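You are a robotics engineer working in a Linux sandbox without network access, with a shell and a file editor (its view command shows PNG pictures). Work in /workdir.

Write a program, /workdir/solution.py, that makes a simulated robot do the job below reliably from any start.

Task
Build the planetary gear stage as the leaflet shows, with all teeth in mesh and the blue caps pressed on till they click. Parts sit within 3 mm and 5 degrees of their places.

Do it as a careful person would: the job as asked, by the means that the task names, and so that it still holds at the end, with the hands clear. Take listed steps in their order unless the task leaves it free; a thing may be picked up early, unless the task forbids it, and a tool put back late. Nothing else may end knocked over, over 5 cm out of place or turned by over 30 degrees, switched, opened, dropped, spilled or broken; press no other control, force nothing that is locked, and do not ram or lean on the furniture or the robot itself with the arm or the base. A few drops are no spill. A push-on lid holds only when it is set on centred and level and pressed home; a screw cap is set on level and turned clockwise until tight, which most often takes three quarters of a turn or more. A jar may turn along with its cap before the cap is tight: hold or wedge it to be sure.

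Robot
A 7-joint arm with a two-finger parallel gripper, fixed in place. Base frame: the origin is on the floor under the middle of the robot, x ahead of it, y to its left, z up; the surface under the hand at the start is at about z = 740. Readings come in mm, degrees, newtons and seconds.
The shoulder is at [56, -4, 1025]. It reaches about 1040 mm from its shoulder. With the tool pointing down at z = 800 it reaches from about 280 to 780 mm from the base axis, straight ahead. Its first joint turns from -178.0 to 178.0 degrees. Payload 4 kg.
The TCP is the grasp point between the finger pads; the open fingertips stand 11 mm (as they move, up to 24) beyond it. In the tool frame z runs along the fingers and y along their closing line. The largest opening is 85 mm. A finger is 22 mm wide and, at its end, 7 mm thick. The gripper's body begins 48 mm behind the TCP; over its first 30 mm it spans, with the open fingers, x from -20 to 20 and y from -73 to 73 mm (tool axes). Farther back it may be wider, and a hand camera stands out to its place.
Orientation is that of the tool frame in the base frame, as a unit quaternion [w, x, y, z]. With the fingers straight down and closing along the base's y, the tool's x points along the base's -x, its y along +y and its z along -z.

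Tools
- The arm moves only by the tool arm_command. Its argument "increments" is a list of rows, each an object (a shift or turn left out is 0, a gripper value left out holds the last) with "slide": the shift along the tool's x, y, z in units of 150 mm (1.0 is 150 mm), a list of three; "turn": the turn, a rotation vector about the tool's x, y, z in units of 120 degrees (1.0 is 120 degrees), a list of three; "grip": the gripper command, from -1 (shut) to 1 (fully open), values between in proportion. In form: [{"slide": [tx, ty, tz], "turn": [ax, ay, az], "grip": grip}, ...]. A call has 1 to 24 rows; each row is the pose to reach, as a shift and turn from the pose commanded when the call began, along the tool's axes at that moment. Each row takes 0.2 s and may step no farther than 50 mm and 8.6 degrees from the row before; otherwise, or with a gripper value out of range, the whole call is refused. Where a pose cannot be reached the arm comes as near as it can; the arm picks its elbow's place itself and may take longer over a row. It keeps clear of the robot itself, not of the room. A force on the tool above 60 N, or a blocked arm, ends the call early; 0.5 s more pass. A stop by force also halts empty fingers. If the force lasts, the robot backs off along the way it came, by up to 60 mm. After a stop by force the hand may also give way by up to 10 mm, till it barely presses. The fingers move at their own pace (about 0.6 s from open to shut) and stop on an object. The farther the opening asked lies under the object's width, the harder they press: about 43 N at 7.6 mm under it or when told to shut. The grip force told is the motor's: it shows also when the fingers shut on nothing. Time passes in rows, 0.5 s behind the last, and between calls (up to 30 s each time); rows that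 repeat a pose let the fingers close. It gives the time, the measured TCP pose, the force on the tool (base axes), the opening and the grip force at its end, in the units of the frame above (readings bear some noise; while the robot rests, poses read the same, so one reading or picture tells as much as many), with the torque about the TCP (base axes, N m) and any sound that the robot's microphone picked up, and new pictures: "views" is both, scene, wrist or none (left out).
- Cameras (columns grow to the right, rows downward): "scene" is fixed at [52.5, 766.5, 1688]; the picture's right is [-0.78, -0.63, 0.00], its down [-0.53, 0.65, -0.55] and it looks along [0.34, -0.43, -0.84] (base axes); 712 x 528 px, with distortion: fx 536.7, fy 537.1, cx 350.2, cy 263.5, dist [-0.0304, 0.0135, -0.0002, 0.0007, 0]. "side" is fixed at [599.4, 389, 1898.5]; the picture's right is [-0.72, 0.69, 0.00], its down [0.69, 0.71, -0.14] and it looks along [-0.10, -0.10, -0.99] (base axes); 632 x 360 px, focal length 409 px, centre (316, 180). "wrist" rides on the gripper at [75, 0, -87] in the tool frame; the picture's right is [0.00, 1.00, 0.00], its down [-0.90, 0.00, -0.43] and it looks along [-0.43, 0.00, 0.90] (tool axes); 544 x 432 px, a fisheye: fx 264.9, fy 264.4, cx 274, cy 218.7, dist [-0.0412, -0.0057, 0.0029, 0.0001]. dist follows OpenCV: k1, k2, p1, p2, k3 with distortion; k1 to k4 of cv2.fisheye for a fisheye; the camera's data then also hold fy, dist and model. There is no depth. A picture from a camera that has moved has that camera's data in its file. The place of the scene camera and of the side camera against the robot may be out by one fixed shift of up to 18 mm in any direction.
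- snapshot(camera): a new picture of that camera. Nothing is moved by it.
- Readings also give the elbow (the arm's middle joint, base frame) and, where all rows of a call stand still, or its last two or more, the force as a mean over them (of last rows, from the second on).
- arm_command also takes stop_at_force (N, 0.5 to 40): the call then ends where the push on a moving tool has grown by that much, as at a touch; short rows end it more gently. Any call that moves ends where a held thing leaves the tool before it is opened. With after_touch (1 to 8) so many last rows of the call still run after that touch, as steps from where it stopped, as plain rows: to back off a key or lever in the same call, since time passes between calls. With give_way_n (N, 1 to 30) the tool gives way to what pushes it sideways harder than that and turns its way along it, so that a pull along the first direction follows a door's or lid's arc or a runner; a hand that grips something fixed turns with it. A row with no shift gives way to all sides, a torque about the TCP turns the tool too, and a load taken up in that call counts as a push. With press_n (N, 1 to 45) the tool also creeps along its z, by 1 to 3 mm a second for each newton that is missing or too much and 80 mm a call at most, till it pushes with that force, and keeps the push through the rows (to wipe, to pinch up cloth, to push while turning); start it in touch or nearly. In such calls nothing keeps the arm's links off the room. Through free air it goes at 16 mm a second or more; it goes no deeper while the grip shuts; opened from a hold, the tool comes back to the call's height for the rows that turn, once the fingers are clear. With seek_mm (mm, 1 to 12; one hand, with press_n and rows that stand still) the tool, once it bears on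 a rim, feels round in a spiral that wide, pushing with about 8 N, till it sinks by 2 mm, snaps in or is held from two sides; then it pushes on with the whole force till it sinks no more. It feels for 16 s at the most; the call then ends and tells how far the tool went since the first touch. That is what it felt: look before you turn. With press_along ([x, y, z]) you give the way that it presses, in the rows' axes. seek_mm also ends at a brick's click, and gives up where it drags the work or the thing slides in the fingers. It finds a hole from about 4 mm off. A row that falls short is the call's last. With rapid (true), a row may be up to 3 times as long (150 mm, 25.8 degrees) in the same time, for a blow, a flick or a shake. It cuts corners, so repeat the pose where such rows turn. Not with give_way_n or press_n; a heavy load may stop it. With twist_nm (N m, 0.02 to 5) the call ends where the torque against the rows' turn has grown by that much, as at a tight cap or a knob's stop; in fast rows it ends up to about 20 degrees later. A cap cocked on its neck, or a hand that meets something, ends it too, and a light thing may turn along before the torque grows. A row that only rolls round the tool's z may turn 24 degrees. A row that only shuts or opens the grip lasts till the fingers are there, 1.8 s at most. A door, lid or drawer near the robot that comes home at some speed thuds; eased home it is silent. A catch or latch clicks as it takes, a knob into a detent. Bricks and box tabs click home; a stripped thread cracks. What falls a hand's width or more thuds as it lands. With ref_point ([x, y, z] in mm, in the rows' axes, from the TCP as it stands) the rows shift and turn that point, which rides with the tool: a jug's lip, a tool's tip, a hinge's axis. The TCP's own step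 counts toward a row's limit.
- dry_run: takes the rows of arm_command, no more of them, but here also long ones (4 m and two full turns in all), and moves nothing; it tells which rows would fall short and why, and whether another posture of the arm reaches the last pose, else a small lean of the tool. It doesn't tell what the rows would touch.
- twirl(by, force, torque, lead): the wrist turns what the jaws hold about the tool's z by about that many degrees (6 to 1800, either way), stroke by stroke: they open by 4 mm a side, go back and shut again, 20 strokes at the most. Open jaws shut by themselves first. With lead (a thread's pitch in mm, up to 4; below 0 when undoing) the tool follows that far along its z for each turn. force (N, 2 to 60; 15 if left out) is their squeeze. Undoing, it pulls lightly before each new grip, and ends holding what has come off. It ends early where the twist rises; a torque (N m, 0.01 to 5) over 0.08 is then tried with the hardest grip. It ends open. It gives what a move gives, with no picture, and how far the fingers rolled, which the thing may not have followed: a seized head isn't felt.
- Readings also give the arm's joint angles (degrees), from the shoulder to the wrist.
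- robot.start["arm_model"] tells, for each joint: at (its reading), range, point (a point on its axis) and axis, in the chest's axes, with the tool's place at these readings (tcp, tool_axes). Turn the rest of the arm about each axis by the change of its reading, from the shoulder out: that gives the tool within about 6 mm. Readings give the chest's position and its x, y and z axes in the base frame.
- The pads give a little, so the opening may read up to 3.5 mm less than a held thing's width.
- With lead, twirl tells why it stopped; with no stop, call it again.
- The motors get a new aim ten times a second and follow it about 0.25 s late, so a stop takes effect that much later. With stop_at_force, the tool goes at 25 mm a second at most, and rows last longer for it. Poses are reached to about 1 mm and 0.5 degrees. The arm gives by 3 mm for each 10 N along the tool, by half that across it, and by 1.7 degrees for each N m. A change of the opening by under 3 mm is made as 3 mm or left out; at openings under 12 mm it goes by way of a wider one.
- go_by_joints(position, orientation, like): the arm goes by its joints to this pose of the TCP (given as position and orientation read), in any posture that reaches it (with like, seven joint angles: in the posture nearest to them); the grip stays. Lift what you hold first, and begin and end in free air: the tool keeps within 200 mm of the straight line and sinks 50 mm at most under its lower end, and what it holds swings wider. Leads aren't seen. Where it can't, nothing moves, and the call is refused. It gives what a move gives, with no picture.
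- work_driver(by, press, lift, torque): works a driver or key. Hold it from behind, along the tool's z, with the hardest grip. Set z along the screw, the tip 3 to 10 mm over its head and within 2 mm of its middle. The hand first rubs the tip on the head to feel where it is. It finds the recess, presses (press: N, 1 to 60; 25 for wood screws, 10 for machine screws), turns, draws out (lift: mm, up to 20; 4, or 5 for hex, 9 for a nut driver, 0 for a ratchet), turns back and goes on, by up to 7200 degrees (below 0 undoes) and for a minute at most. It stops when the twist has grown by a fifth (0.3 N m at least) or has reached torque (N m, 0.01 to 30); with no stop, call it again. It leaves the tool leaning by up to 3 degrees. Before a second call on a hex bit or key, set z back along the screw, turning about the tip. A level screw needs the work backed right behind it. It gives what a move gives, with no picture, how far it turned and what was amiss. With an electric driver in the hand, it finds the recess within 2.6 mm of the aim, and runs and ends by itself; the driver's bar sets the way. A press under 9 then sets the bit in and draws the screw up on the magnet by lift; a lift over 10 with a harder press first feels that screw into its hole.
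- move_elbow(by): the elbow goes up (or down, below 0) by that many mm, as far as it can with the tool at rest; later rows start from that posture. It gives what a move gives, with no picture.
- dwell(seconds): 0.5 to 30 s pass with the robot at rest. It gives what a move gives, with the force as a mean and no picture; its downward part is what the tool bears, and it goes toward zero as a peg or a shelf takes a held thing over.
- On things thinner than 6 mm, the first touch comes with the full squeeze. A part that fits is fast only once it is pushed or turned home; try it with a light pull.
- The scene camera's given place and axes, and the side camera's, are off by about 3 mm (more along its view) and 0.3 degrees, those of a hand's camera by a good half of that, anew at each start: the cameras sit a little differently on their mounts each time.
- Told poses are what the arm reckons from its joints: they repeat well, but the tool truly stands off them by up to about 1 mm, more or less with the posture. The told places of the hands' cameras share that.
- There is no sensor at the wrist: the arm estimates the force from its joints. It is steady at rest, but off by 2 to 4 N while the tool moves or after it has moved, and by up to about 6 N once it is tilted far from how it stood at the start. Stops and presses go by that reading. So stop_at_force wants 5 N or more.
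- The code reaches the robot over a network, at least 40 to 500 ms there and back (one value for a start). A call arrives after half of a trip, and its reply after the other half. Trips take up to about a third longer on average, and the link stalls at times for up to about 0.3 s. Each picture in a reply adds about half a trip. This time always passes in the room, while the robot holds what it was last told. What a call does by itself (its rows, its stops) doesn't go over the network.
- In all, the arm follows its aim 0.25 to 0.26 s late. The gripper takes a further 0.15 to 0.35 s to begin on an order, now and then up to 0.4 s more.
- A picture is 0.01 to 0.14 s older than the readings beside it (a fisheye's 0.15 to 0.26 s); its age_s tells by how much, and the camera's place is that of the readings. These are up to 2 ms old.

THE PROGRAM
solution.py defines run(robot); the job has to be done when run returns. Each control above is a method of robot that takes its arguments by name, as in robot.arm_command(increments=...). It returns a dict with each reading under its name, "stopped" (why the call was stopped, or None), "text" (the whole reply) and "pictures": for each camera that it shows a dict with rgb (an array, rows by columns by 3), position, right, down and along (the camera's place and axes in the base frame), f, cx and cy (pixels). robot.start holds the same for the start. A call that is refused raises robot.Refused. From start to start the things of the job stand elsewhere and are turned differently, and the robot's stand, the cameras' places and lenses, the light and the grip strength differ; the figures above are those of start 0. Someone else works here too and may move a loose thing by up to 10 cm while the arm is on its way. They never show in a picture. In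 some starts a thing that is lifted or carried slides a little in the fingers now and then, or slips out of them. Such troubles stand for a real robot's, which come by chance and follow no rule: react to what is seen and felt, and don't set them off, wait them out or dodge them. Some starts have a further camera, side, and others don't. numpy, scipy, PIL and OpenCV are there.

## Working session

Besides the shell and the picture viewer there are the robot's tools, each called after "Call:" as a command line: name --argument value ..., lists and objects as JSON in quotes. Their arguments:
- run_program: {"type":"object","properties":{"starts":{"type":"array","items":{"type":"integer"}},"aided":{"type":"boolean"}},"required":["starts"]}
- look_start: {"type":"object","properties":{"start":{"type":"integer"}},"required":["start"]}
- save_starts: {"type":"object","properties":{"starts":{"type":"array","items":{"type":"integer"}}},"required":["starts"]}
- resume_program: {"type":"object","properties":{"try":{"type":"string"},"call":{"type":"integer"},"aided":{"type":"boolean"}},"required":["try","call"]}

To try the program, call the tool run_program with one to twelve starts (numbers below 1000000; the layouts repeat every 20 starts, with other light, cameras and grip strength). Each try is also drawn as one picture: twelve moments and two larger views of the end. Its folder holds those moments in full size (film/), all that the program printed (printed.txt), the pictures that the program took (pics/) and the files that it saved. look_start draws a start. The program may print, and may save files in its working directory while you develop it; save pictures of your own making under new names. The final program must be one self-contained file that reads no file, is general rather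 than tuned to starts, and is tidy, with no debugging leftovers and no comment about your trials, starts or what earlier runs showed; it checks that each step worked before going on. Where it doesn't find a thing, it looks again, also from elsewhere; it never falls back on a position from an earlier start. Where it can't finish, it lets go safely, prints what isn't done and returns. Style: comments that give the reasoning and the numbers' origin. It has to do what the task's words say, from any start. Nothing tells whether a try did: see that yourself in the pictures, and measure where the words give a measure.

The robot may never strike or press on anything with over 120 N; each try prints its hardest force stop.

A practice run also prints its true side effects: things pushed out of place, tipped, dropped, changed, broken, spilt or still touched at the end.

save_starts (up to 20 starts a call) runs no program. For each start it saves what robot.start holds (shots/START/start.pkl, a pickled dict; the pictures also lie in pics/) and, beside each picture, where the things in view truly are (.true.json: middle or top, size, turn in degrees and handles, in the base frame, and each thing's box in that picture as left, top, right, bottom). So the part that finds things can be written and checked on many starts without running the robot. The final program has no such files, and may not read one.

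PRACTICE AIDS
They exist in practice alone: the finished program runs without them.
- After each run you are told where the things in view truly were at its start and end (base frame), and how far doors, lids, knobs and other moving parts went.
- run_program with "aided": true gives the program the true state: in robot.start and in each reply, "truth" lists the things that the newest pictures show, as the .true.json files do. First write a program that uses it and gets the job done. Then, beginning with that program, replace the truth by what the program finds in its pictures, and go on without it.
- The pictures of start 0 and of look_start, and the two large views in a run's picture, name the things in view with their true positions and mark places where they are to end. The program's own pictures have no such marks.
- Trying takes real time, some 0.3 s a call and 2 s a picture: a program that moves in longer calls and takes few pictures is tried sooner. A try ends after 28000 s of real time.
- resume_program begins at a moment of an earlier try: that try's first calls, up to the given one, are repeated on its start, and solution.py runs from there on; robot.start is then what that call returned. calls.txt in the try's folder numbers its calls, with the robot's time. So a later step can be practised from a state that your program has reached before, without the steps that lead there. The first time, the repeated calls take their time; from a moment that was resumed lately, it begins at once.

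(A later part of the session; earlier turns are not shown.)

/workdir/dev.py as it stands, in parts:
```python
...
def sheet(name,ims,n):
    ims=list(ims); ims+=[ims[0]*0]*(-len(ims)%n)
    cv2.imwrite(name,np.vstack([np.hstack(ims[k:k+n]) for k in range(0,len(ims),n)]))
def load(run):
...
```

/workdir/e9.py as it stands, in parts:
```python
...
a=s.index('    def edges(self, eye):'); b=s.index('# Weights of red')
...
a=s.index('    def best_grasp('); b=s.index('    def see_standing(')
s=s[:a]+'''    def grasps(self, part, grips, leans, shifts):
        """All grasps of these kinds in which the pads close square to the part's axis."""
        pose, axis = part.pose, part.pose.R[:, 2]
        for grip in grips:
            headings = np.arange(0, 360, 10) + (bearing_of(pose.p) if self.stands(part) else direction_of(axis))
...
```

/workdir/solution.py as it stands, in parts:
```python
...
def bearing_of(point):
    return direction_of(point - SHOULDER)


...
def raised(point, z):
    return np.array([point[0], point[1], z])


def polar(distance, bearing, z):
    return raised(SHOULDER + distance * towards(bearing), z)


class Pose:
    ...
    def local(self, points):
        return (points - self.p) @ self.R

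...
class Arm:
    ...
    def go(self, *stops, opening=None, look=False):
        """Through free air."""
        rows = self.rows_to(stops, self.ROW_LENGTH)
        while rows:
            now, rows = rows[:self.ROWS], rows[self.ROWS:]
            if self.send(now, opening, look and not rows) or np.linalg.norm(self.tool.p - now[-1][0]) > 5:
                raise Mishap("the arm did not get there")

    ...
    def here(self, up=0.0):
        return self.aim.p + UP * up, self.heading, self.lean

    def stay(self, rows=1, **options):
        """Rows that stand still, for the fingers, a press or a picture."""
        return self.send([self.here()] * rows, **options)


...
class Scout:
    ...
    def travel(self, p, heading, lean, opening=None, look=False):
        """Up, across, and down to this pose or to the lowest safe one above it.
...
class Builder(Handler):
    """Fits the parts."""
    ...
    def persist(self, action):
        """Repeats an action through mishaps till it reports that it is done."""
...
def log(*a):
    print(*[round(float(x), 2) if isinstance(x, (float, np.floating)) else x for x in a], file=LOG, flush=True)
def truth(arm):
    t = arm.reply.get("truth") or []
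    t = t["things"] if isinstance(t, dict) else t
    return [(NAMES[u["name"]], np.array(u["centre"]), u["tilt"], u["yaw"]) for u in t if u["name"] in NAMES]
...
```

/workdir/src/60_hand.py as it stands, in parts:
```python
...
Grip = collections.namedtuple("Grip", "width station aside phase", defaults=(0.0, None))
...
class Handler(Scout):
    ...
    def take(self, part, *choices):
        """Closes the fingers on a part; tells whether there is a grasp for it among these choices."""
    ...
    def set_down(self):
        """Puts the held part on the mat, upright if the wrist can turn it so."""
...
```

Call:
run_program --starts '[18,3,6,13]'

```text
start 18: the program ran to its end; ended at 1584 s after 435 calls; force stops 0; side effects: none; picture: runs/023_start18/film.png
truly, at the start (base frame, mm): planet carrier middle [610.0, 115.0, 773.0], turned -92.0 degrees; sealed bearing middle [531.0, -11.0, 745.0], turned -85.0 degrees; sealed bearing middle [452.0, 39.0, 745.0], turned 120.0 degrees; sun gear middle [750.0, -146.0, 778.0], turned -96.0 degrees; bronze planet bush middle [505.0, -63.0, 755.0], turned -71.0 degrees; planet gear middle [495.0, 579.0, 752.0], turned -72.0 degrees; bronze planet bush middle [605.0, -236.0, 755.0], turned -133.0 degrees; planet gear middle [456.0, 275.0, 752.0], turned 29.0 degrees; bronze planet bush middle [432.0, 139.0, 755.0], turned -59.0 degrees; planet gear middle [492.0, 147.0, 752.0], turned 94.0 degrees; bronze planet bush middle [752.0, -87.0, 755.0], turned -15.0 degrees; planet gear middle [688.0, 480.0, 752.0], turned -109.0 degrees; ring gear middle [640.0, 303.0, 748.0], turned 128.0 degrees; carrier plate middle [453.0, 390.0, 749.0], turned 9.0 degrees; coupling hub middle [739.0,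 31.0, 754.0], turned 106.0 degrees; red coupling star middle [656.0, -176.0, 746.0], turned 36.0 degrees
truly, at the end (base frame, mm): planet carrier middle [610.0, 115.0, 773.0], turned -92.0 degrees; sealed bearing middle [610.0, 115.0, 759.0], turned -46.0 degrees; sealed bearing middle [452.0, 39.0, 745.0], turned 120.0 degrees; sun gear middle [611.0, 115.0, 792.0], turned -36.0 degrees; bronze planet bush middle [611.0, 150.0, 775.0], turned 24.0 degrees; planet gear middle [610.0, 80.0, 778.0], turned 137.0 degrees; bronze planet bush middle [609.0, 80.0, 775.0], turned 73.0 degrees; planet gear middle [612.0, 150.0, 778.0], turned 70.0 degrees; bronze planet bush middle [645.0, 114.0, 775.0], turned -78.0 degrees; planet gear middle [645.0, 115.0, 778.0], turned 70.0 degrees; bronze planet bush middle [575.0, 116.0, 775.0], turned -173.0 degrees; planet gear middle [576.0, 116.0, 778.0], turned 3.0 degrees; ring gear middle [519.0, 245.0, 748.0], turned 153.0 degrees; carrier plate middle [453.0, 390.0, 749.0], turned 9.0 degrees; coupling hub middle [739.0, 31.0, 754.0], turned 106.0 degrees; red coupling star middle [656.0, -176.0, 746.0], turned 36.0 degrees
  the part slipped
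  the part slipped
  the part slipped
  the ring has slid in the fingers
  the part slipped
  the part slipped
  the part slipped
  the part slipped
  the part slipped
  the part slipped
  the part slipped
  the part slipped
  the part slipped
  the part slipped
  the part slipped
  the part slipped
  the part slipped
Stopped because too many attempts. Not fitted: ring, plate, cap, cap, cap, cap, bearing, hub, star.

start 3: the program ran to its end; ended at 971 s after 354 calls; force stops 0; side effects: none; picture: runs/023_start3/film.png
truly, at the start (base frame, mm): planet carrier middle [437.0, 329.0, 773.0], turned -49.0 degrees; sealed bearing middle [662.0, 324.0, 745.0], turned -104.0 degrees; sealed bearing middle [289.0, 478.0, 745.0], turned 157.0 degrees; sun gear middle [662.0, 237.0, 778.0], turned 57.0 degrees; bronze planet bush middle [497.0, 187.0, 755.0], turned -63.0 degrees; planet gear middle [49.0, 601.0, 752.0], turned 117.0 degrees; bronze planet bush middle [663.0, -8.0, 755.0], turned 94.0 degrees; planet gear middle [272.0, 286.0, 752.0], turned -66.0 degrees; bronze planet bush middle [834.0, 274.0, 755.0], turned 51.0 degrees; planet gear middle [410.0, 507.0, 752.0], turned -81.0 degrees; bronze planet bush middle [312.0, 212.0, 755.0], turned 0.0 degrees; planet gear middle [144.0, 742.0, 752.0], turned 180.0 degrees; ring gear middle [183.0, 554.0, 748.0], turned -36.0 degrees; carrier plate middle [212.0, 367.0, 749.0], turned 37.0 degrees; coupling hub middle [550.0, 389.0, 754.0], turned -31.0 degrees; red coupling star middle [745.0, -67.0, 746.0], turned -129.0 degrees
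truly, at the end (base frame, mm): planet carrier middle [437.0, 329.0, 773.0], turned -49.0 degrees; sealed bearing middle [438.0, 329.0, 807.0], turned -50.0 degrees; sealed bearing middle [437.0, 329.0, 759.0], turned 178.0 degrees; sun gear middle [438.0, 329.0, 792.0], turned 118.0 degrees; planet gear middle [411.0, 306.0, 778.0], turned -85.0 degrees; bronze planet bush middle [460.0, 303.0, 775.0], turned 48.0 degrees; planet gear middle [464.0, 352.0, 778.0], turned -83.0 degrees; bronze planet bush middle [411.0, 306.0, 775.0], turned -127.0 degrees; planet gear middle [415.0, 355.0, 778.0], turned 5.0 degrees; bronze planet bush middle [414.0, 355.0, 775.0], turned 93.0 degrees; planet gear middle [460.0, 303.0, 778.0], turned 51.0 degrees; ring gear middle [438.0, 329.0, 774.0], turned -37.0 degrees; carrier plate middle [438.0, 329.0, 800.0], turned 41.0 degrees; coupling hub middle [437.0, 329.0, 827.0], turned 46.0 degrees; red coupling star middle [438.0, 330.0, 837.0], turned -74.0 degrees; blue pin cap middle [411.0, 306.0, 804.0], turned 39.0 degrees
  the part slipped
The gear stage is built.

start 6: the program ran to its end; ended at 686 s after 253 calls; force stops 0; side effects: gear ring is still touched; picture: runs/023_start6/film.png
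truly, at the start (base frame, mm): planet carrier middle [350.0, 504.0, 773.0], turned 49.0 degrees; sealed bearing middle [544.0, 186.0, 745.0], turned -90.0 degrees; sealed bearing middle [441.0, 597.0, 745.0], turned 8.0 degrees; sun gear middle [614.0, 436.0, 778.0], turned 136.0 degrees; bronze planet bush middle [409.0, 204.0, 755.0], turned 105.0 degrees; planet gear middle [197.0, 418.0, 752.0], turned 82.0 degrees; bronze planet bush middle [327.0, 372.0, 755.0], turned 132.0 degrees; planet gear middle [69.0, 778.0, 752.0], turned -51.0 degrees; bronze planet bush middle [714.0, 427.0, 755.0], turned 108.0 degrees; planet gear middle [-102.0, 757.0, 752.0], turned 25.0 degrees; bronze planet bush middle [251.0, 353.0, 755.0], turned -111.0 degrees; planet gear middle [35.0, 697.0, 752.0], turned -107.0 degrees; ring gear middle [227.0, 711.0, 748.0], turned -22.0 degrees; carrier plate middle [114.0, 591.0, 749.0], turned 61.0 degrees; coupling hub middle [317.0, 294.0, 754.0], turned -42.0 degrees; red coupling star middle [452.0, 314.0, 746.0], turned -53.0 degrees
truly, at the end (base frame, mm): planet carrier middle [359.0, 508.0, 773.0], turned 43.0 degrees; sealed bearing middle [544.0, 186.0, 745.0], turned -90.0 degrees; sealed bearing middle [359.0, 509.0, 760.0], turned 36.0 degrees; sun gear middle [364.0, 508.0, 794.0], turned 179.0 degrees; bronze planet bush middle [335.0, 534.0, 775.0], turned -146.0 degrees; planet gear middle [384.0, 483.0, 778.0], turned -40.0 degrees; bronze planet bush middle [384.0, 483.0, 775.0], turned 28.0 degrees; planet gear middle [335.0, 534.0, 778.0], turned -13.0 degrees; bronze planet bush middle [334.0, 485.0, 775.0], turned -59.0 degrees; planet gear middle [334.0, 484.0, 778.0], turned 120.0 degrees; bronze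 planet bush middle [385.0, 533.0, 775.0], turned -115.0 degrees; planet gear middle [386.0, 533.0, 779.0], turned -145.0 degrees; ring gear middle [415.0, 498.0, 824.0], turned 4.0 degrees; carrier plate middle [114.0, 591.0, 749.0], turned 61.0 degrees; coupling hub middle [317.0, 294.0, 754.0], turned -42.0 degrees; red coupling star middle [452.0, 314.0, 746.0], turned -53.0 degrees
  the ring has slid in the fingers
  the arm did not get there
  row 1 steps farther than a row can; nothing moved
  row 1 steps farther than a row can; nothing moved
  row 1 steps farther than a row can; nothing moved
  row 1 steps farther than a row can; nothing moved
  row 1 steps farther than a row can; nothing moved
  row 1 steps farther than a row can; nothing moved
  row 1 steps farther than a row can; nothing moved
  row 1 steps farther than a row can; nothing moved
  row 1 steps farther than a row can; nothing moved
  row 1 steps farther than a row can; nothing moved
  row 1 steps farther than a row can; nothing moved
  row 1 steps farther than a row can; nothing moved
Stopped because too many attempts. Not fitted: ring, plate, cap, cap, cap, cap, bearing, hub, star.
  row 1 steps farther than a row can; nothing moved
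  row 1 steps farther than a row can; nothing moved
  row 1 steps farther than a row can; nothing moved
  row 1 steps farther than a row can; nothing moved
  row 1 steps farther than a row can; nothing moved
  row 1 steps farther than a row can; nothing moved
  row 1 steps farther than a row can; nothing moved
  row 1 steps farther than a row can; nothing moved
  row 1 steps farther than a row can; nothing moved
  row 1 steps farther than a row can; nothing moved
  row 1 steps farther than a row can; nothing moved
  row 1 steps farther than a row can; nothing moved
  row 1 steps farther than a row can; nothing moved
  row 1 steps farther than a row can; nothing moved
The hand could not be brought clear: too many attempts.

start 13: the program ran to its end; ended at 990 s after 369 calls; force stops 0; side effects: none; picture: runs/023_start13/film.png
truly, at the start (base frame, mm): planet carrier middle [519.0, 453.0, 773.0], turned -40.0 degrees; sealed bearing middle [601.0, 67.0, 745.0], turned -129.0 degrees; sealed bearing middle [338.0, 278.0, 745.0], turned 45.0 degrees; sun gear middle [630.0, 130.0, 778.0], turned 131.0 degrees; bronze planet bush middle [279.0, 330.0, 755.0], turned 89.0 degrees; planet gear middle [246.0, 645.0, 752.0], turned 57.0 degrees; bronze planet bush middle [431.0, 256.0, 755.0], turned -65.0 degrees; planet gear middle [336.0, 723.0, 752.0], turned -25.0 degrees; bronze planet bush middle [876.0, 309.0, 755.0], turned 63.0 degrees; planet gear middle [165.0, 721.0, 752.0], turned 32.0 degrees; bronze planet bush middle [442.0, 338.0, 755.0], turned 168.0 degrees; planet gear middle [102.0, 524.0, 752.0], turned -50.0 degrees; ring gear middle [368.0, 566.0, 748.0], turned -45.0 degrees; carrier plate middle [356.0, 385.0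, 749.0], turned -47.0 degrees; coupling hub middle [737.0, 296.0, 754.0], turned -122.0 degrees; red coupling star middle [619.0, -15.0, 746.0], turned 92.0 degrees
truly, at the end (base frame, mm): planet carrier middle [519.0, 453.0, 773.0], turned -40.0 degrees; sealed bearing middle [519.0, 454.0, 807.0], turned -129.0 degrees; sealed bearing middle [519.0, 453.0, 759.0], turned 5.0 degrees; sun gear middle [519.0, 454.0, 792.0], turned 121.0 degrees; bronze planet bush middle [492.0, 475.0, 775.0], turned 174.0 degrees; planet gear middle [541.0, 480.0, 778.0], turned 42.0 degrees; bronze planet bush middle [541.0, 480.0, 775.0], turned -49.0 degrees; planet gear middle [546.0, 431.0, 778.0], turned -138.0 degrees; bronze planet bush middle [496.0, 426.0, 775.0], turned -65.0 degrees; planet gear middle [496.0, 426.0, 778.0], turned -137.0 degrees; bronze planet bush middle [546.0, 431.0, 775.0], turned 88.0 degrees; planet gear middle [492.0, 476.0, 778.0], turned -3.0 degrees; ring gear middle [519.0, 453.0, 774.0], turned -92.0 degrees; carrier plate middle [519.0, 453.0, 800.0], turned -129.0 degrees; coupling hub middle [519.0, 454.0, 827.0], turned -129.0 degrees; red coupling star middle [520.0, 455.0, 837.0], turned 111.0 degrees
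  the hub is not where it was
The gear stage is built.
```

```bash
cd /workdir; sed -n '/== ring/,$p' runs/023_start18/log.txt | cut -c1-220 | grep -v finalist | head -150
```

```text
== ring None 735.5
  stack [ 0.33 -0.13 -0.  ] 0.2 0.66
  grasp ring range 652 tilt 0 room 80.3 turn 10 lean 0 shift 0 (14, 5)
  see [ 1.33 -0.35  0.23] -0.57 0.94 0.97
  grasp ring range 653 tilt 0 room 34.1 turn -10 lean 0 shift 0 (14, 5)
  see [ 0.1   0.23 -0.36] -0.09 0.86 0.91
  in hand [  0.27 -59.2   28.94] 13.9 23.3
  held [1.14 0.34 4.11] [-3.69  0.92  1.5 ] 0 5.0 0.69 0.88 [0.49 0.69 0.33 0.61 0.4  0.36 0.68 0.27] 
  MISHAP the ring has slid in the fingers None 762.2
  SET DOWN ring [608.93 248.8  769.18] turn 6 lean -0 True
    call stop6 [ 0.37 -0.4   3.92] [ 0.1  2.  -4.4] row 18: the force on the tool changed 
  stack [-0.06  0.18 -0.  ] 0.18 0.72
  grasp ring range 600 tilt 0 room 32.0 turn 10 lean 0 shift 0 (14, 5)
  see [ 0.81  0.74 -0.  ] -1.76 0.95 0.94
  grasp ring range 601 tilt 0 room 32.4 turn 10 lean 0 shift 0 (14, 5)
  see [ 0.02  0.   -0.52] -0.02 0.79 0.88
  in hand [-0.74 58.61 29.4 ] 12.9 23.5
    call  [-21.01  72.45  26.67] [-0.8  0.1 -1.4] row 6: the held thing left the tool;  
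  MISHAP the part slipped stopped in row 6: the held thing left the tool; the commanded pose is now the measured one 801.0
  FIND ring [576.26 263.23 748.  ] 33.54 -> [576.41 261.2  748.06] 0 0.91 
  stack [ 0.31 -0.32 -0.  ] 0.06 0.74
  grasp ring range 579 tilt 0 room 50.8 turn 10 lean 0 shift 0 (14, 5)
  see [-0.02 -0.66 -0.  ] -0.08 0.95 0.96
  grasp ring range 578 tilt 0 room 51.2 turn 10 lean 0 shift 0 (14, 5)
  see [ 0.03  0.15 -0.58] 0.03 0.77 0.89
  in hand [-0.53 59.3  29.09] 13.9 24.0
    call  [-18.32 100.53  11.48] [-1.   1.6 -1.3] row 5: the held thing left the tool;  
  MISHAP the part slipped stopped in row 5: the held thing left the tool; the commanded pose is now the measured one 866.1
  FIND ring [571.01 257.54 748.  ] 33.41 -> [571.57 254.77 748.08] 0 0.92 
  stack [-0.1   0.38 -0.  ] 0.01 0.73
  grasp ring range 571 tilt 0 room 52.0 turn 10 lean 0 shift 0 (14, 5)
  see [-0.09  0.22 -0.  ] 0.04 0.95 0.97
  grasp ring range 572 tilt 0 room 51.8 turn 10 lean 0 shift 0 (14, 5)
  see [-0.01 -0.15  0.13] -0.04 0.76 0.91
  in hand [-0.23 59.27 29.08] 13.5 24.1
    call  [-27.59 110.75  22.18] [-1.5  0.3 -1.7] row 4: the held thing left the tool;  
  MISHAP the part slipped stopped in row 4: the held thing left the tool; the commanded pose is now the measured one 931.5
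  FIND ring [565.5 259.1 748. ] 33.56 -> [565.92 258.2  748.17] 0 0.92 
  stack [-0.33 -0.05 -0.  ] 0.0 0.74
  grasp ring range 568 tilt 0 room 46.1 turn 10 lean 0 shift 0 (14, 5)
  see [ 0.03 -0.27 -0.  ] 0.02 0.94 0.96
  grasp ring range 568 tilt 0 room 46.3 turn 10 lean 0 shift 0 (14, 5)
  see [-0.11  0.02 -0.15] -0.06 0.78 0.92
  in hand [-0.84 59.61 29.39] 13.5 23.3
    call  [-36.26  98.37  22.54] [-1.6  1.2 -0.6] row 5: the held thing left the tool;  
  MISHAP the part slipped stopped in row 5: the held thing left the tool; the commanded pose is now the measured one 996.0
  FIND ring [559.   257.12 748.  ] 33.47 -> [559.31 255.42 748.04] 0 0.89 
  stack [ 0.1   0.16 -0.  ] 0.0 0.72
  grasp ring range 561 tilt 0 room 44.4 turn 10 lean 0 shift 0 (14, 5)
  see [ 0.19 -0.37 -0.  ] -0.01 0.95 0.96
  grasp ring range 561 tilt 0 room 44.7 turn 10 lean 0 shift 0 (14, 5)
  see [-0.31  0.03 -0.11] -0.07 0.76 0.87
  in hand [ 0.   59.41 28.98] 13.5 23.7
    call  [-40.1  102.08  20.86] [-0.5  1.8 -1. ] row 5: the held thing left the tool;  
  MISHAP the part slipped stopped in row 5: the held thing left the tool; the commanded pose is now the measured one 1060.6
  FIND ring [556.97 252.1  748.  ] 33.26 -> [558.17 250.82 748.18] 0 0.91 
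  stack [-0.01 -0.06 -0.  ] 0.01 0.72
  grasp ring range 558 tilt 0 room 47.1 turn 10 lean 0 shift 0 (14, 5)
  see [-0.24 -0.05 -0.  ] -0.03 0.95 0.96
  grasp ring range 558 tilt 0 room 47.0 turn 10 lean 0 shift 0 (14, 5)
  see [-0.02 -0.04 -0.2 ] -0.01 0.77 0.91
  in hand [-0.02 58.82 29.06] 13.9 23.5
    call  [-33.36 104.09  21.48] [-1.1  1.4 -2.3] row 5: the held thing left the tool;  
  MISHAP the part slipped stopped in row 5: the held thing left the tool; the commanded pose is now the measured one 1126.5
  FIND ring [550.53 252.69 748.  ] 33.47 -> [551.3  249.84 747.98] 0 0.92 
  stack [-0.06  0.06 -0.  ] -0.01 0.74
  grasp ring range 551 tilt 0 room 44.0 turn 10 lean 0 shift 0 (14, 5)
  see [ 0.25  0.11 -0.  ] 0.07 0.94 0.95
  grasp ring range 551 tilt 0 room 44.1 turn 10 lean 0 shift 0 (14, 5)
  see [-0.11 -0.13  0.1 ] -0.05 0.76 0.9
  in hand [ 1.02 58.78 28.58] 13.2 23.8
    call  [-32.53  81.57  23.33] [ 0.9  0.8 -0.2] row 5: the held thing left the tool;  
  MISHAP the part slipped stopped in row 5: the held thing left the tool; the commanded pose is now the measured one 1191.4
  FIND ring [550.77 250.83 748.  ] 33.23 -> [552.26 246.69 748.04] 0 0.92 
  stack [-0.1   0.33 -0.  ] 0.07 0.73
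  grasp ring range 551 tilt 0 room 46.9 turn 10 lean 0 shift 0 (14, 5)
  see [-0.15  0.16 -0.  ] 0.05 0.94 0.96
  grasp ring range 551 tilt 0 room 46.7 turn 10 lean 0 shift 0 (14, 5)
  see [ 0.13 -0.28 -0.04] -0.01 0.76 0.89
  in hand [-1.05 58.65 28.92] 12.9 24.1
    call  [-38.55  88.03  22.77] [-0.7  0.8 -1.1] row 5: the held thing left the tool;  
  MISHAP the part slipped stopped in row 5: the held thing left the tool; the commanded pose is now the measured one 1257.0
  FIND ring [537.29 257.98 748.  ] 33.51 -> [538.93 255.68 748.15] 0 0.92 
  stack [ 0.16 -0.21 -0.  ] 0.0 0.74
  grasp ring range 543 tilt 0 room 32.9 turn 10 lean 0 shift 0 (14, 5)
  see [ 0.24 -0.2  -0.  ] 0.05 0.95 0.95
  grasp ring range 543 tilt 0 room 33.2 turn 10 lean 0 shift 0 (14, 5)
  see [-0.07  0.   -0.27] -0.03 0.78 0.9
  in hand [ 0.43 59.55 29.33] 12.9 24.0
    call  [-41.34  85.12  15.91] [ 0.8  1.  -1.3] row 6: the held thing left the tool;  
  MISHAP the part slipped stopped in row 6: the held thing left the tool; the commanded pose is now the measured one 1321.4
  FIND ring [539.01 244.89 748.  ] 33.35 -> [540.95 242.96 748.24] 0 0.92 
  stack [ 0.02 -0.15 -0.  ] -0.08 0.75
  grasp ring range 539 tilt 0 room 43.7 turn 10 lean 0 shift 0 (14, 5)
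  see [-0.3  -0.39 -0.  ] 0.02 0.94 0.95
  grasp ring range 538 tilt 0 room 43.9 turn 10 lean 0 shift 0 (14, 5)
  see [ 0.17 -0.01 -0.06] 0.03 0.77 0.9
  in hand [-1.46 59.55 29.11] 13.2 23.7
    call  [-42.42  87.29  25.55] [-0.7  1.5 -0.2] row 5: the held thing left the tool;  
  MISHAP the part slipped stopped in row 5: the held thing left the tool; the commanded pose is now the measured one 1386.3
  FIND ring [533.9  242.44 748.  ] 33.41 -> [535.42 239.51 748.04] 0 0.92 
  stack [-0.11  0.05 -0.  ] 0.0 0.74
  grasp ring range 532 tilt 0 room 44.0 turn 10 lean 0 shift 0 (14, 5)
  see [ 0.3  -0.29 -0.  ] -0.09 0.93 0.96
  grasp ring range 532 tilt 0 room 44.4 turn 10 lean 0 shift 0 (14, 5)
  see [ 0.03 -0.06  0.  ] 0.02 0.76 0.9
  in hand [-1.06 59.16 28.81] 13.2 23.9
    call  [-36.37  72.65  23.28] [-0.3  1.8 -0.5] row 5: the held thing left the tool;  
  MISHAP the part slipped stopped in row 5: the held thing left the tool; the commanded pose is now the measured one 1451.3
  FIND ring [525.45 249.06 748.  ] 33.72 -> [527.29 246.4  748.18] 0 0.93 
  stack [ 0.15 -0.08 -0.  ] 0.04 0.74
  grasp ring range 528 tilt 0 room 35.3 turn 10 lean 0 shift 0 (14, 5)
  see [ 0.28 -0.19 -0.  ] -0.06 0.94 0.95
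  grasp ring range 528 tilt 0 room 35.5 turn 10 lean 0 shift 0 (14, 5)
  see [-0.04 -0.09  0.01] -0.02 0.77 0.91
  in hand [-0.04 59.05 28.72] 13.2 23.9
    call  [-45.96  75.28  17.2 ] [-0.5  1.3 -0.5] row 6: the held thing left the tool;  
  MISHAP the part slipped stopped in row 6: the held thing left the tool; the commanded pose is now the measured one 1516.3
  FIND ring [527.35 242.04 748.  ] 33.67 -> [528.77 239.17 748.42] 0 0.92 
  stack [ 0.29 -0.05 -0.  ] -0.02 0.74
  grasp ring range 526 tilt 0 room 41.7 turn 10 lean 0 shift 0 (14, 5)
  see [-0.06 -0.59 -0.  ] -0.04 0.94 0.95
  grasp ring range 526 tilt 0 room 42.2 turn 10 lean 0 shift 0 (14, 5)
  see [ 0.05  0.09 -0.25] -0.02 0.78 0.9
  in hand [-0.9  59.05 28.8 ] 13.2 24.0
    call  [-41.29  68.69  27.37] [-0.1  1.4 -1.4] row 5: the held thing left the tool;  
  MISHAP the part slipped stopped in row 5: the held thing left the tool; the commanded pose is now the measured one 1580.0
cpu 769.56
```

```bash
cd /workdir; sed -n '/== ring/,$p' runs/023_start6/log.txt | cut -c1-220 | head -40; tail -30 runs/023_start6/calls.txt | cut -c1-250
```

```text
== ring None 636.0
  stack [ 0.41 -0.2  -0.  ] 0.0 0.71
  grasp ring range 732 tilt 0 room 66.8 turn -30 lean 0 shift 0 (14, 5)
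  see [ 2.58 -2.04  0.02] -0.41 0.91 0.98
  grasp ring range 730 tilt 0 room 72.5 turn -20 lean 0 shift 0 (14, 5)
  see [-0.   -0.02 -0.59] 0.01 0.9 0.94
  in hand [  1.36 -58.71  28.87] 13.2 42.6
  held [ 1.41  1.77 11.02] [-6.31  0.38  2.53] 6 5.0 0.81 0.9 [0.22 0.28 0.7  0.25 0.41 0.6  0.34 0.55] 
  MISHAP the ring has slid in the fingers None 665.2
  SET DOWN ring [698.46 231.1  768.9 ] turn 90 lean -0 True
    call  [-224.66  259.5    25.52] [-20.   11.1  -5.2] row 7: the arm was blocked; the comma 
  MISHAP the arm did not get there stopped in row 7: the arm was blocked; the commanded pose is now the measured one 677.9
  MISHAP row 1 steps farther than a row can; nothing moved stopped in row 7: the arm was blocked; the commanded pose is now the measured one 677.9
  MISHAP row 1 steps farther than a row can; nothing moved stopped in row 7: the arm was blocked; the commanded pose is now the measured one 677.9
  MISHAP row 1 steps farther than a row can; nothing moved stopped in row 7: the arm was blocked; the commanded pose is now the measured one 677.9
  MISHAP row 1 steps farther than a row can; nothing moved stopped in row 7: the arm was blocked; the commanded pose is now the measured one 677.9
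  MISHAP row 1 steps farther than a row can; nothing moved stopped in row 7: the arm was blocked; the commanded pose is now the measured one 677.9
  MISHAP row 1 steps farther than a row can; nothing moved stopped in row 7: the arm was blocked; the commanded pose is now the measured one 677.9
  MISHAP row 1 steps farther than a row can; nothing moved stopped in row 7: the arm was blocked; the commanded pose is now the measured one 677.9
  MISHAP row 1 steps farther than a row can; nothing moved stopped in row 7: the arm was blocked; the commanded pose is now the measured one 677.9
  MISHAP row 1 steps farther than a row can; nothing moved stopped in row 7: the arm was blocked; the commanded pose is now the measured one 677.9
  MISHAP row 1 steps farther than a row can; nothing moved stopped in row 7: the arm was blocked; the commanded pose is now the measured one 677.9
  MISHAP row 1 steps farther than a row can; nothing moved stopped in row 7: the arm was blocked; the commanded pose is now the measured one 677.9
  MISHAP row 1 steps farther than a row can; nothing moved stopped in row 7: the arm was blocked; the commanded pose is now the measured one 677.9
  MISHAP row 1 steps farther than a row can; nothing moved stopped in row 7: the arm was blocked; the commanded pose is now the measured one 677.9
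  MISHAP row 1 steps farther than a row can; nothing moved stopped in row 7: the arm was blocked; the commanded pose is now the measured one 677.9
  MISHAP row 1 steps farther than a row can; nothing moved stopped in row 7: the arm was blocked; the commanded pose is now the measured one 677.9
  MISHAP row 1 steps farther than a row can; nothing moved stopped in row 7: the arm was blocked; the commanded pose is now the measured one 677.9
  MISHAP row 1 steps farther than a row can; nothing moved stopped in row 7: the arm was blocked; the commanded pose is now the measured one 677.9
  MISHAP row 1 steps farther than a row can; nothing moved stopped in row 7: the arm was blocked; the commanded pose is now the measured one 677.9
  MISHAP row 1 steps farther than a row can; nothing moved stopped in row 7: the arm was blocked; the commanded pose is now the measured one 677.9
  MISHAP row 1 steps farther than a row can; nothing moved stopped in row 7: the arm was blocked; the commanded pose is now the measured one 677.9
  MISHAP row 1 steps farther than a row can; nothing moved stopped in row 7: the arm was blocked; the commanded pose is now the measured one 677.9
  MISHAP row 1 steps farther than a row can; nothing moved stopped in row 7: the arm was blocked; the commanded pose is now the measured one 677.9
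  MISHAP row 1 steps farther than a row can; nothing moved stopped in row 7: the arm was blocked; the commanded pose is now the measured one 677.9
  MISHAP row 1 steps farther than a row can; nothing moved stopped in row 7: the arm was blocked; the commanded pose is now the measured one 677.9
  MISHAP row 1 steps farther than a row can; nothing moved stopped in row 7: the arm was blocked; the commanded pose is now the measured one 677.9
  MISHAP row 1 steps farther than a row can; nothing moved stopped in row 7: the arm was blocked; the commanded pose is now the measured one 677.9
cpu 128.79
198 593.1 s arm_command
199 594.4 s arm_command
200 598.1 s arm_command
201 603.9 s arm_command
202 606.5 s arm_command
203 607.9 s arm_command
204 610.3 s arm_command
205 611.7 s arm_command
206 617.0 s arm_command
207 618.0 s arm_command
208 621.0 s arm_command
209 623.6 s arm_command
210 628.0 s arm_command
211 629.8 s arm_command
212 631.4 s arm_command
213 633.4 s arm_command
214 634.6 s arm_command
215 636.0 s arm_command
216 644.9 s arm_command
217 646.3 s arm_command
218 652.5 s arm_command
219 655.1 s arm_command
220 656.5 s arm_command
221 659.1 s arm_command
222 660.5 s arm_command
223 663.6 s arm_command
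224 665.2 s arm_command
225 668.6 s arm_command
226 671.3 s arm_command
227 677.9 s arm_command
```

View /workdir/runs/023_start6/film.png

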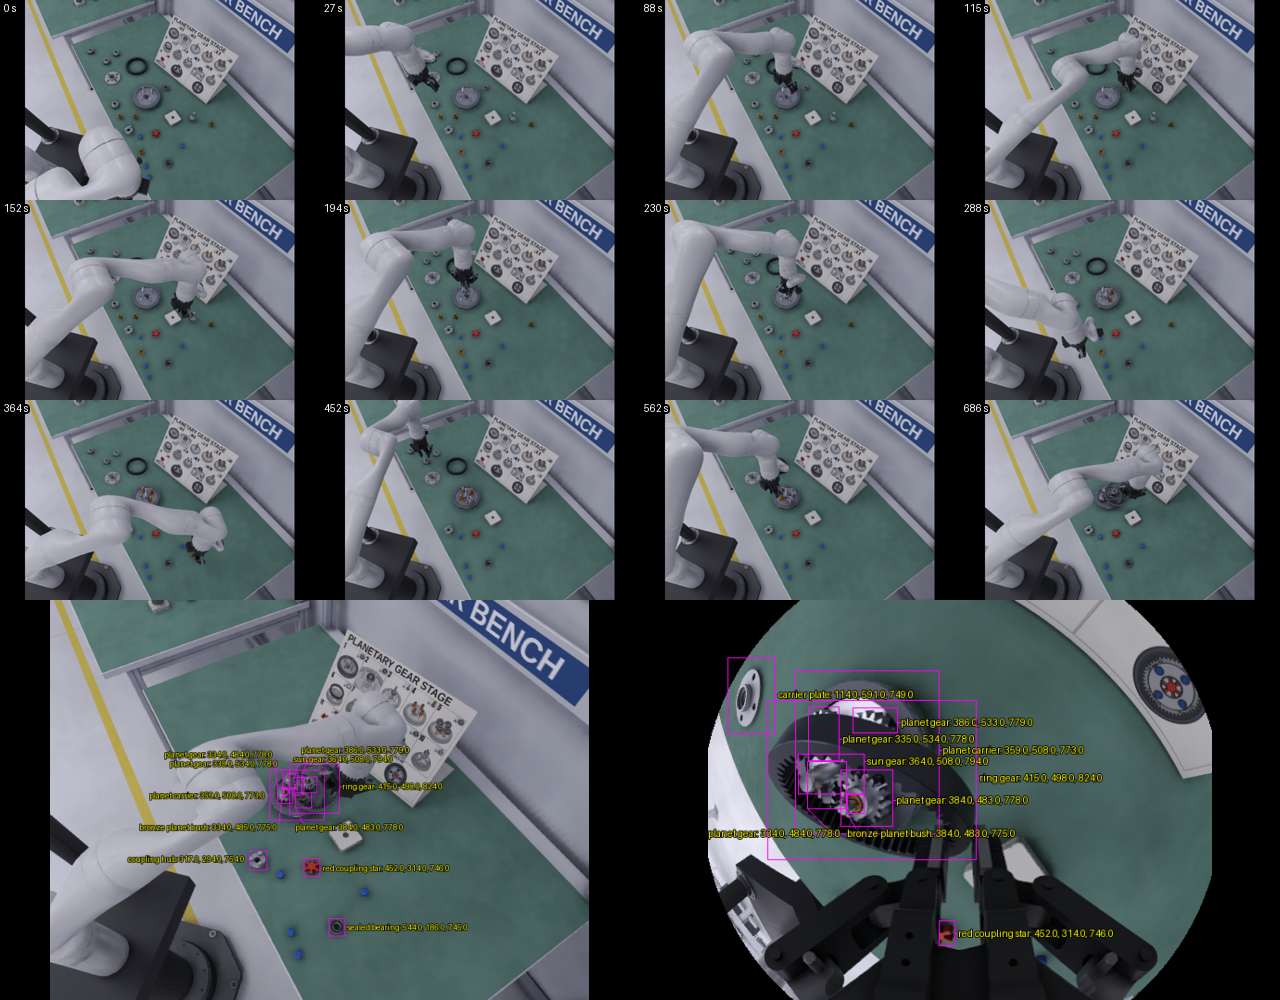

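```bash
cd /workdir; for r in runs/0{1,2}*_start*; do [ -f $r/log.txt ] && echo $r $(sed -n '/== ring/,/== plate/p' $r/log.txt | grep -E "in hand|held" | head -2 | cut -c1-100 | tr '\n' ' '); done | grep "in hand" | cut -c1-200; cat runs/023_start6/printed.txt | head -5; ls runs/023_start6 runs/023_start6/pics | tail -22
```

```text
runs/010_start11 in hand [ 0.37 -58.94 29.68] held [-2.64 -1.01 -0.01] -2.2 0.03 0.08
runs/010_start16 in hand [ 0.97 -59.35 29.5 ] held [ 1.4 3.42 -0.01] 3.2 0.28 0.24
runs/010_start17 in hand [ 0.63 -58.76 28.61] held [ 1.33 -0.45 0. ] -2.6 0.29 0.29
runs/010_start4 in hand [ -0.58 -59.39 28.61] held [-0.23 1.65 0.01] -1.0 0.47 0.26
runs/010_start8 in hand [ 0.69 -58.75 29.46] held [ 0.64 -0.81 -0. ] -2.4 0.43 0.36
runs/017_start11 in hand [ -1.53 -58.35 28.52] 12.8 31.9 held [-0.96 0.7 3.55] [-2.81 0.06 -1.67] 2 1.5 0.69 0.76 [0.49 0.43 0.3 0.69 0.26 0.36 0.64 0
runs/017_start7 in hand [ -0.57 -59.07 28.97] 12.7 31.4 held [-1.28 0.28 1.59] [-1.61 -0.22 -1.94] 0 1.5 0.84 0.86 [0.84 0.31 0.44 0.64 0.2 0.26 0.33 0
runs/019_start1 in hand [ 0.6 -58.74 28.96] 12.9 44.9 in hand [ 0.35 -59.14 29.13] 12.9 44.8
runs/019_start2 in hand [ -1.12 -59.17 28.98] 13.6 27.5 held [-2.18 0.5 2.16] [-2.17 -0.42 -2.6 ] 0 1.5 0.75 0.84 [0.75 0.29 0.39 0.6 0.15 0.29 0.34 0
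runs/019_start4 in hand [ 0.57 -58.89 29.43] 13.3 33.6 held [ 0.53 -0.17 1.2 ] [-1.62 -0.01 0.28] 0 1.5 0.74 0.82 [0.74 0.29 0.44 0.54 0.26 0.35 0.28 0
runs/019_start7 in hand [ -0.77 -58.76 29.22] 13.3 31.7 held [-1.22 0.43 2.37] [-1.98 -0.36 -1.58] 0 1.5 0.79 0.85 [0.79 0.35 0.4 0.76 0.22 0.36 0.48 0
runs/021_start10 in hand [ -0.58 -59.14 28.73] 13.2 27.7 held [-0.73 0.1 2.18] [-2.07 -0.08 -0.98] 0 1.5 0.85 0.87 [0.85 0.37 0.41 0.78 0.27 0.44 0.45 0
runs/021_start16 in hand [ -0.29 -59.07 28.92] 12.8 39.5 held [-2.03 0.22 1.28] [-1.41 -0.17 -2.37] 0 1.5 0.65 0.86 [0.65 0.25 0.32 0.45 0.16 0.24 0.24 0
runs/021_start17 in hand [ -1.15 -59.12 28.62] 13.2 34.8 in hand [ -1.46 -58.97 30.84] 14.0 34.9
runs/021_start8 in hand [ 0.1 -58.84 28.89] 13.6 36.5
runs/022_start0 in hand [ -0.08 -59.17 28.58] 14.0 43.1 held [-0.28 -0.03 1.13] [-0.67 0.23 -0.14] 0 1.5 0.78 0.83 [0.78 0.33 0.44 0.54 0.31 0.35 0.32 0
runs/022_start3 in hand [ 1.45 -58.9 28.09] 13.2 41.3 held [0.52 0.16 0.66] [-0.76 0.06 0.93] 0 1.5 0.77 0.87 [0.77 0.36 0.49 0.42 0.32 0.33 0.25 0.38
runs/023_start13 in hand [ 1.65 -58.79 29.29] 13.3 34.1 held [0.79 0.36 1.51] [-1.83 0.01 0.98] 0 1.5 0.81 0.8 [0.81 0.29 0.41 0.63 0.22 0.37 0.37 0.22]
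runs/023_start18 in hand [ 0.27 -59.2 28.94] 13.9 23.3 held [1.14 0.34 4.11] [-3.69 0.92 1.5 ] 0 5.0 0.69 0.88 [0.49 0.69 0.33 0.61 0.4 0.36 0.68 0.27
runs/023_start3 in hand [ 0.23 59.26 29.84] 13.7 41.8 held [0.45 0.1 0.65] [ 0.99 0.1 -0.05] 0 1.5 0.61 0.76 [0.61 0.32 0.43 0.37 0.29 0.29 0.24 0.34
runs/023_start6 in hand [ 1.36 -58.71 28.87] 13.2 42.6 held [ 1.41 1.77 11.02] [-6.31 0.38 2.53] 6 5.0 0.81 0.9 [0.22 0.28 0.7 0.25 0.41 0.6 0.34 0.
  the ring has slid in the fingers
  the arm did not get there
  row 1 steps farther than a row can; nothing moved
  row 1 steps farther than a row can; nothing moved
  row 1 steps farther than a row can; nothing moved
230_wrist.json
230_wrist.png
232_wrist.json
232_wrist.png
240_wrist.json
240_wrist.png
241_wrist.json
241_wrist.png
243_wrist.json
243_wrist.png
248_wrist.json
248_wrist.png
256_wrist.json
256_wrist.png
258_wrist.json
258_wrist.png
259_wrist.json
259_wrist.png
261_wrist.json
261_wrist.png
266_wrist.json
266_wrist.png
```

```bash
cd /workdir; cat > p.py <<'EOF'
from dev import *
ims=[]
for run in ('023_start18','023_start6'):
    V=[v for v in load(run) if v.tag=='held' and v.parts[0].kind=='ring']
    for v in V: ims.append(np.ascontiguousarray(v.rgb[...,::-1]).astype(np.uint8))
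sheet('v/a.png',ims,2)
EOF
export OMP_NUM_THREADS=1 OPENBLAS_NUM_THREADS=1; python p.py
```

```text
(no output)
```

View /workdir/v/a.png

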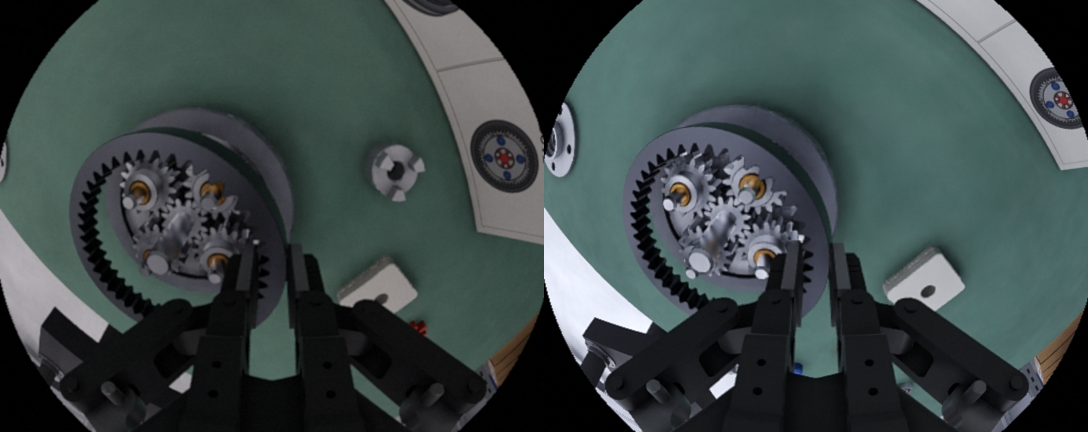

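```bash
cd /workdir; cat > pr/ring1.py <<'EOF'

def real_run(robot):
    b = Builder(robot); arm = b.arm
    b.persist(b.prepare)
    def tell(tag):
        arm.stay(look=True)
        t = [u for u in truth(arm) if u[0] == 'ring']
        log(tag, [(arm.tool.local(u[1]), u[2]) for u in t], arm.opening, arm.reply["gripper_force"], np.array(arm.reply["force"]))
    for station in (1.0, 2.5, 5):
        ring = [p for p in b.bench.parts if p.kind == 'ring'][0]
        try:
            b.take(ring, [Grip(14, station, aside=59)], [0], [0], 20)
            tell(f'station {station} gripped')
            p0 = arm.here()
            arm.go(arm.here(60)); tell('lifted')
            for k in range(2):
                q = arm.aim.p
                b.travel(polar(450, bearing_of(q) + 15, 830), arm.heading + 60, 0); tell('carried')
                b.travel(raised(p0[0], 830), p0[1], 0); tell('back')
            b.set_down()
        except Mishap as m:
            log('MISHAP', m)
            break
EOF
cat src/*.py pr/ring1.py > solution.py; grep -n "tips\[2\]" src/60_hand.py
```

```text
36:    tips[2] = max(tips[2], BENCH_Z + 1.5 + 11 * abs(R[2, 0]))bash: pr/ring1.py: Not a directory
cat: pr/ring1.py: Not a directory
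```

Call:
run_program --starts '[18]' --aided true

```text
start 18: the program ran to its end; ended at 1422 s after 395 calls; force stops 0; side effects: none; picture: runs/024_start18/film.png
truly, at the start (base frame, mm): planet carrier middle [610.0, 115.0, 773.0], turned -92.0 degrees; sealed bearing middle [531.0, -11.0, 745.0], turned -85.0 degrees; sealed bearing middle [452.0, 39.0, 745.0], turned 120.0 degrees; sun gear middle [750.0, -146.0, 778.0], turned -96.0 degrees; bronze planet bush middle [505.0, -63.0, 755.0], turned -71.0 degrees; planet gear middle [495.0, 579.0, 752.0], turned -72.0 degrees; bronze planet bush middle [605.0, -236.0, 755.0], turned -133.0 degrees; planet gear middle [456.0, 275.0, 752.0], turned 29.0 degrees; bronze planet bush middle [432.0, 139.0, 755.0], turned -59.0 degrees; planet gear middle [492.0, 147.0, 752.0], turned 94.0 degrees; bronze planet bush middle [752.0, -87.0, 755.0], turned -15.0 degrees; planet gear middle [688.0, 480.0, 752.0], turned -109.0 degrees; ring gear middle [640.0, 303.0, 748.0], turned 128.0 degrees; carrier plate middle [453.0, 390.0, 749.0], turned 9.0 degrees; coupling hub middle [739.0, 31.0, 754.0], turned 106.0 degrees; red coupling star middle [656.0, -176.0, 746.0], turned 36.0 degrees
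truly, at the end (base frame, mm): planet carrier middle [610.0, 115.0, 773.0], turned -92.0 degrees; sealed bearing middle [610.0, 115.0, 759.0], turned -40.0 degrees; sealed bearing middle [452.0, 39.0, 745.0], turned 120.0 degrees; sun gear middle [610.0, 115.0, 792.0], turned -35.0 degrees; bronze planet bush middle [611.0, 150.0, 775.0], turned 25.0 degrees; planet gear middle [609.0, 81.0, 778.0], turned 137.0 degrees; bronze planet bush middle [609.0, 80.0, 775.0], turned 162.0 degrees; planet gear middle [611.0, 150.0, 778.0], turned 90.0 degrees; bronze planet bush middle [645.0, 114.0, 775.0], turned -80.0 degrees; planet gear middle [645.0, 115.0, 778.0], turned 68.0 degrees; bronze planet bush middle [575.0, 116.0, 775.0], turned -172.0 degrees; planet gear middle [575.0, 116.0, 778.0], turned 2.0 degrees; ring gear middle [555.0, 250.0, 748.0], turned 153.0 degrees; carrier plate middle [453.0, 390.0, 749.0], turned 9.0 degrees; coupling hub middle [739.0, 31.0, 754.0], turned 106.0 degrees; red coupling star middle [656.0, -176.0, 746.0], turned 36.0 degrees
  the ring has slid in the fingers
  the part slipped
  the part slipped
  the part slipped
  the part slipped
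  the ring has slid in the fingers
  the part slipped
  the part slipped
  the part slipped
  the part slipped
  the part slipped
  the part slipped
  the part slipped
  the part slipped
Stopped because too many attempts. Not fitted: ring, plate, cap, cap, cap, cap, bearing, hub, star.
```

```bash
cd /workdir; tail -42 runs/024_start18/log.txt | cut -c1-200
```

```text
  grasp ring range 571 tilt 0 room 51.4 turn 10 lean 0 shift 0 (14, 5)
  see [-0.12  0.03 -0.  ] -0.03 0.94 0.95
  grasp ring range 570 tilt 0 room 51.3 turn 10 lean 0 shift 0 (14, 5)
  see [ 0.06 -0.09 -0.24] 0.04 0.75 0.91
  in hand [ 0.05 58.89 28.59] 12.9 23.9
    call  [-20.44  70.97  23.96] [-1.4  1.  -0.7] row 6: the held thing left the tool;  
  MISHAP the part slipped stopped in row 6: the held thing left the tool; the commanded pose is now the measured one 1288.0
    finalist [554.26 258.32 748.32] 0 0.92 2848.0 0 1771.42
    finalist [554.26 258.32 748.32] 0 0.92 2848.0 0 1771.41
    finalist [554.26 258.33 748.33] 0 0.92 2848.0 0 1771.4
    finalist [554.26 258.32 748.32] 0 0.92 2848.0 0 1771.26
    finalist [554.26 258.32 748.32] 0 0.92 2848.0 0 1771.41
    finalist [554.27 258.33 748.32] 0 0.92 2848.0 0 1771.52
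    finalist [554.27 258.34 748.33] 0 0.92 2848.0 0 1771.44
    finalist [554.27 258.32 748.31] 0 0.92 2848.0 0 1770.94
  FIND ring [552.11 262.   748.  ] 33.89 -> [554.27 258.33 748.32] 0 0.92 TRUE off [-0.73 -0.67  0.32] tilt 0
  stack [-0.09 -0.33 -0.  ] 0.0 0.74
  grasp ring range 558 tilt 0 room 39.3 turn 10 lean 0 shift 0 (14, 5)
  see [-0.43  0.16 -0.  ] 0.01 0.95 0.96
  grasp ring range 557 tilt 0 room 38.9 turn 10 lean 0 shift 0 (14, 5)
  see [ 0.23 -0.17  0.09] 0.02 0.77 0.89
  in hand [-0.18 58.65 29.24] 12.9 23.6
    call  [-34.49  89.29  12.59] [-1.1  1.2 -0.7] row 6: the held thing left the tool;  
  MISHAP the part slipped stopped in row 6: the held thing left the tool; the commanded pose is now the measured one 1353.1
    finalist [553.06 252.36 748.04] 0 0.92 2864.0 0 1762.79
    finalist [553.06 252.36 748.04] 0 0.92 2864.0 0 1762.71
    finalist [553.06 252.37 748.06] 0 0.92 2864.0 0 1763.87
    finalist [553.06 252.36 748.04] 0 0.92 2864.0 0 1762.61
    finalist [553.07 252.37 748.05] 0 0.92 2864.0 0 1764.92
    finalist [553.06 252.36 748.05] 0 0.92 2864.0 0 1763.77
    finalist [552.77 252.3  748.18] 0 0.9 2864.0 0 1725.62
    finalist [553.07 252.35 748.03] 0 0.92 2864.0 0 1761.83
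  FIND ring [552.09 255.49 748.  ] 33.56 -> [553.07 252.37 748.05] 0 0.92 TRUE off [-0.93 -0.63  0.05] tilt 0
  stack [ 0.05  0.06 -0.  ] 0.0 0.72
  grasp ring range 554 tilt 0 room 43.0 turn 10 lean 0 shift 0 (14, 5)
  see [ 0.08 -0.16 -0.  ] 0.06 0.95 0.96
  grasp ring range 554 tilt 0 room 43.1 turn 10 lean 0 shift 0 (14, 5)
  see [ 0.06 -0.07  0.05] -0.0 0.76 0.92
  in hand [ 0.53 58.94 29.  ] 13.2 23.4
    call  [-34.82  88.19  23.05] [-0.2  2.1 -1.6] row 5: the held thing left the tool;  
  MISHAP the part slipped stopped in row 5: the held thing left the tool; the commanded pose is now the measured one 1418.0
cpu 658.71
```

```bash
cd /workdir; ls probes | head -20; cat > probes/ring1.py <<'EOF'

def real_run(robot):
    b = Builder(robot); arm = b.arm
    b.persist(b.prepare)
    def tell(tag):
        arm.stay(look=True)
        t = [u for u in truth(arm) if u[0] == 'ring']
        log(tag, [(arm.tool.local(u[1]), u[2]) for u in t], arm.opening, arm.reply["gripper_force"], np.array(arm.reply["force"]))
    for station in (1.0, 2.5, 5):
        ring = [p for p in b.bench.parts if p.kind == 'ring'][0]
        try:
            b.take(ring, [Grip(14, station, aside=59)], [0], [0], 20)
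            tell(f'station {station} gripped')
            p0 = arm.here()
            arm.go(arm.here(60)); tell('lifted')
            for k in range(2):
                q = arm.aim.p
                b.travel(polar(450, bearing_of(q) + 15, 830), arm.heading + 60, 0); tell('carried')
                b.travel(raised(p0[0], 830), p0[1], 0); tell('back')
            b.set_down()
        except Mishap as m:
            log('MISHAP', m)
            break
EOF
cat src/*.py probes/ring1.py > solution.py; tail -5 solution.py
```

```text
carry.py
lean.py
                b.travel(raised(p0[0], 830), p0[1], 0); tell('back')
            b.set_down()
        except Mishap as m:
            log('MISHAP', m)
            break
```

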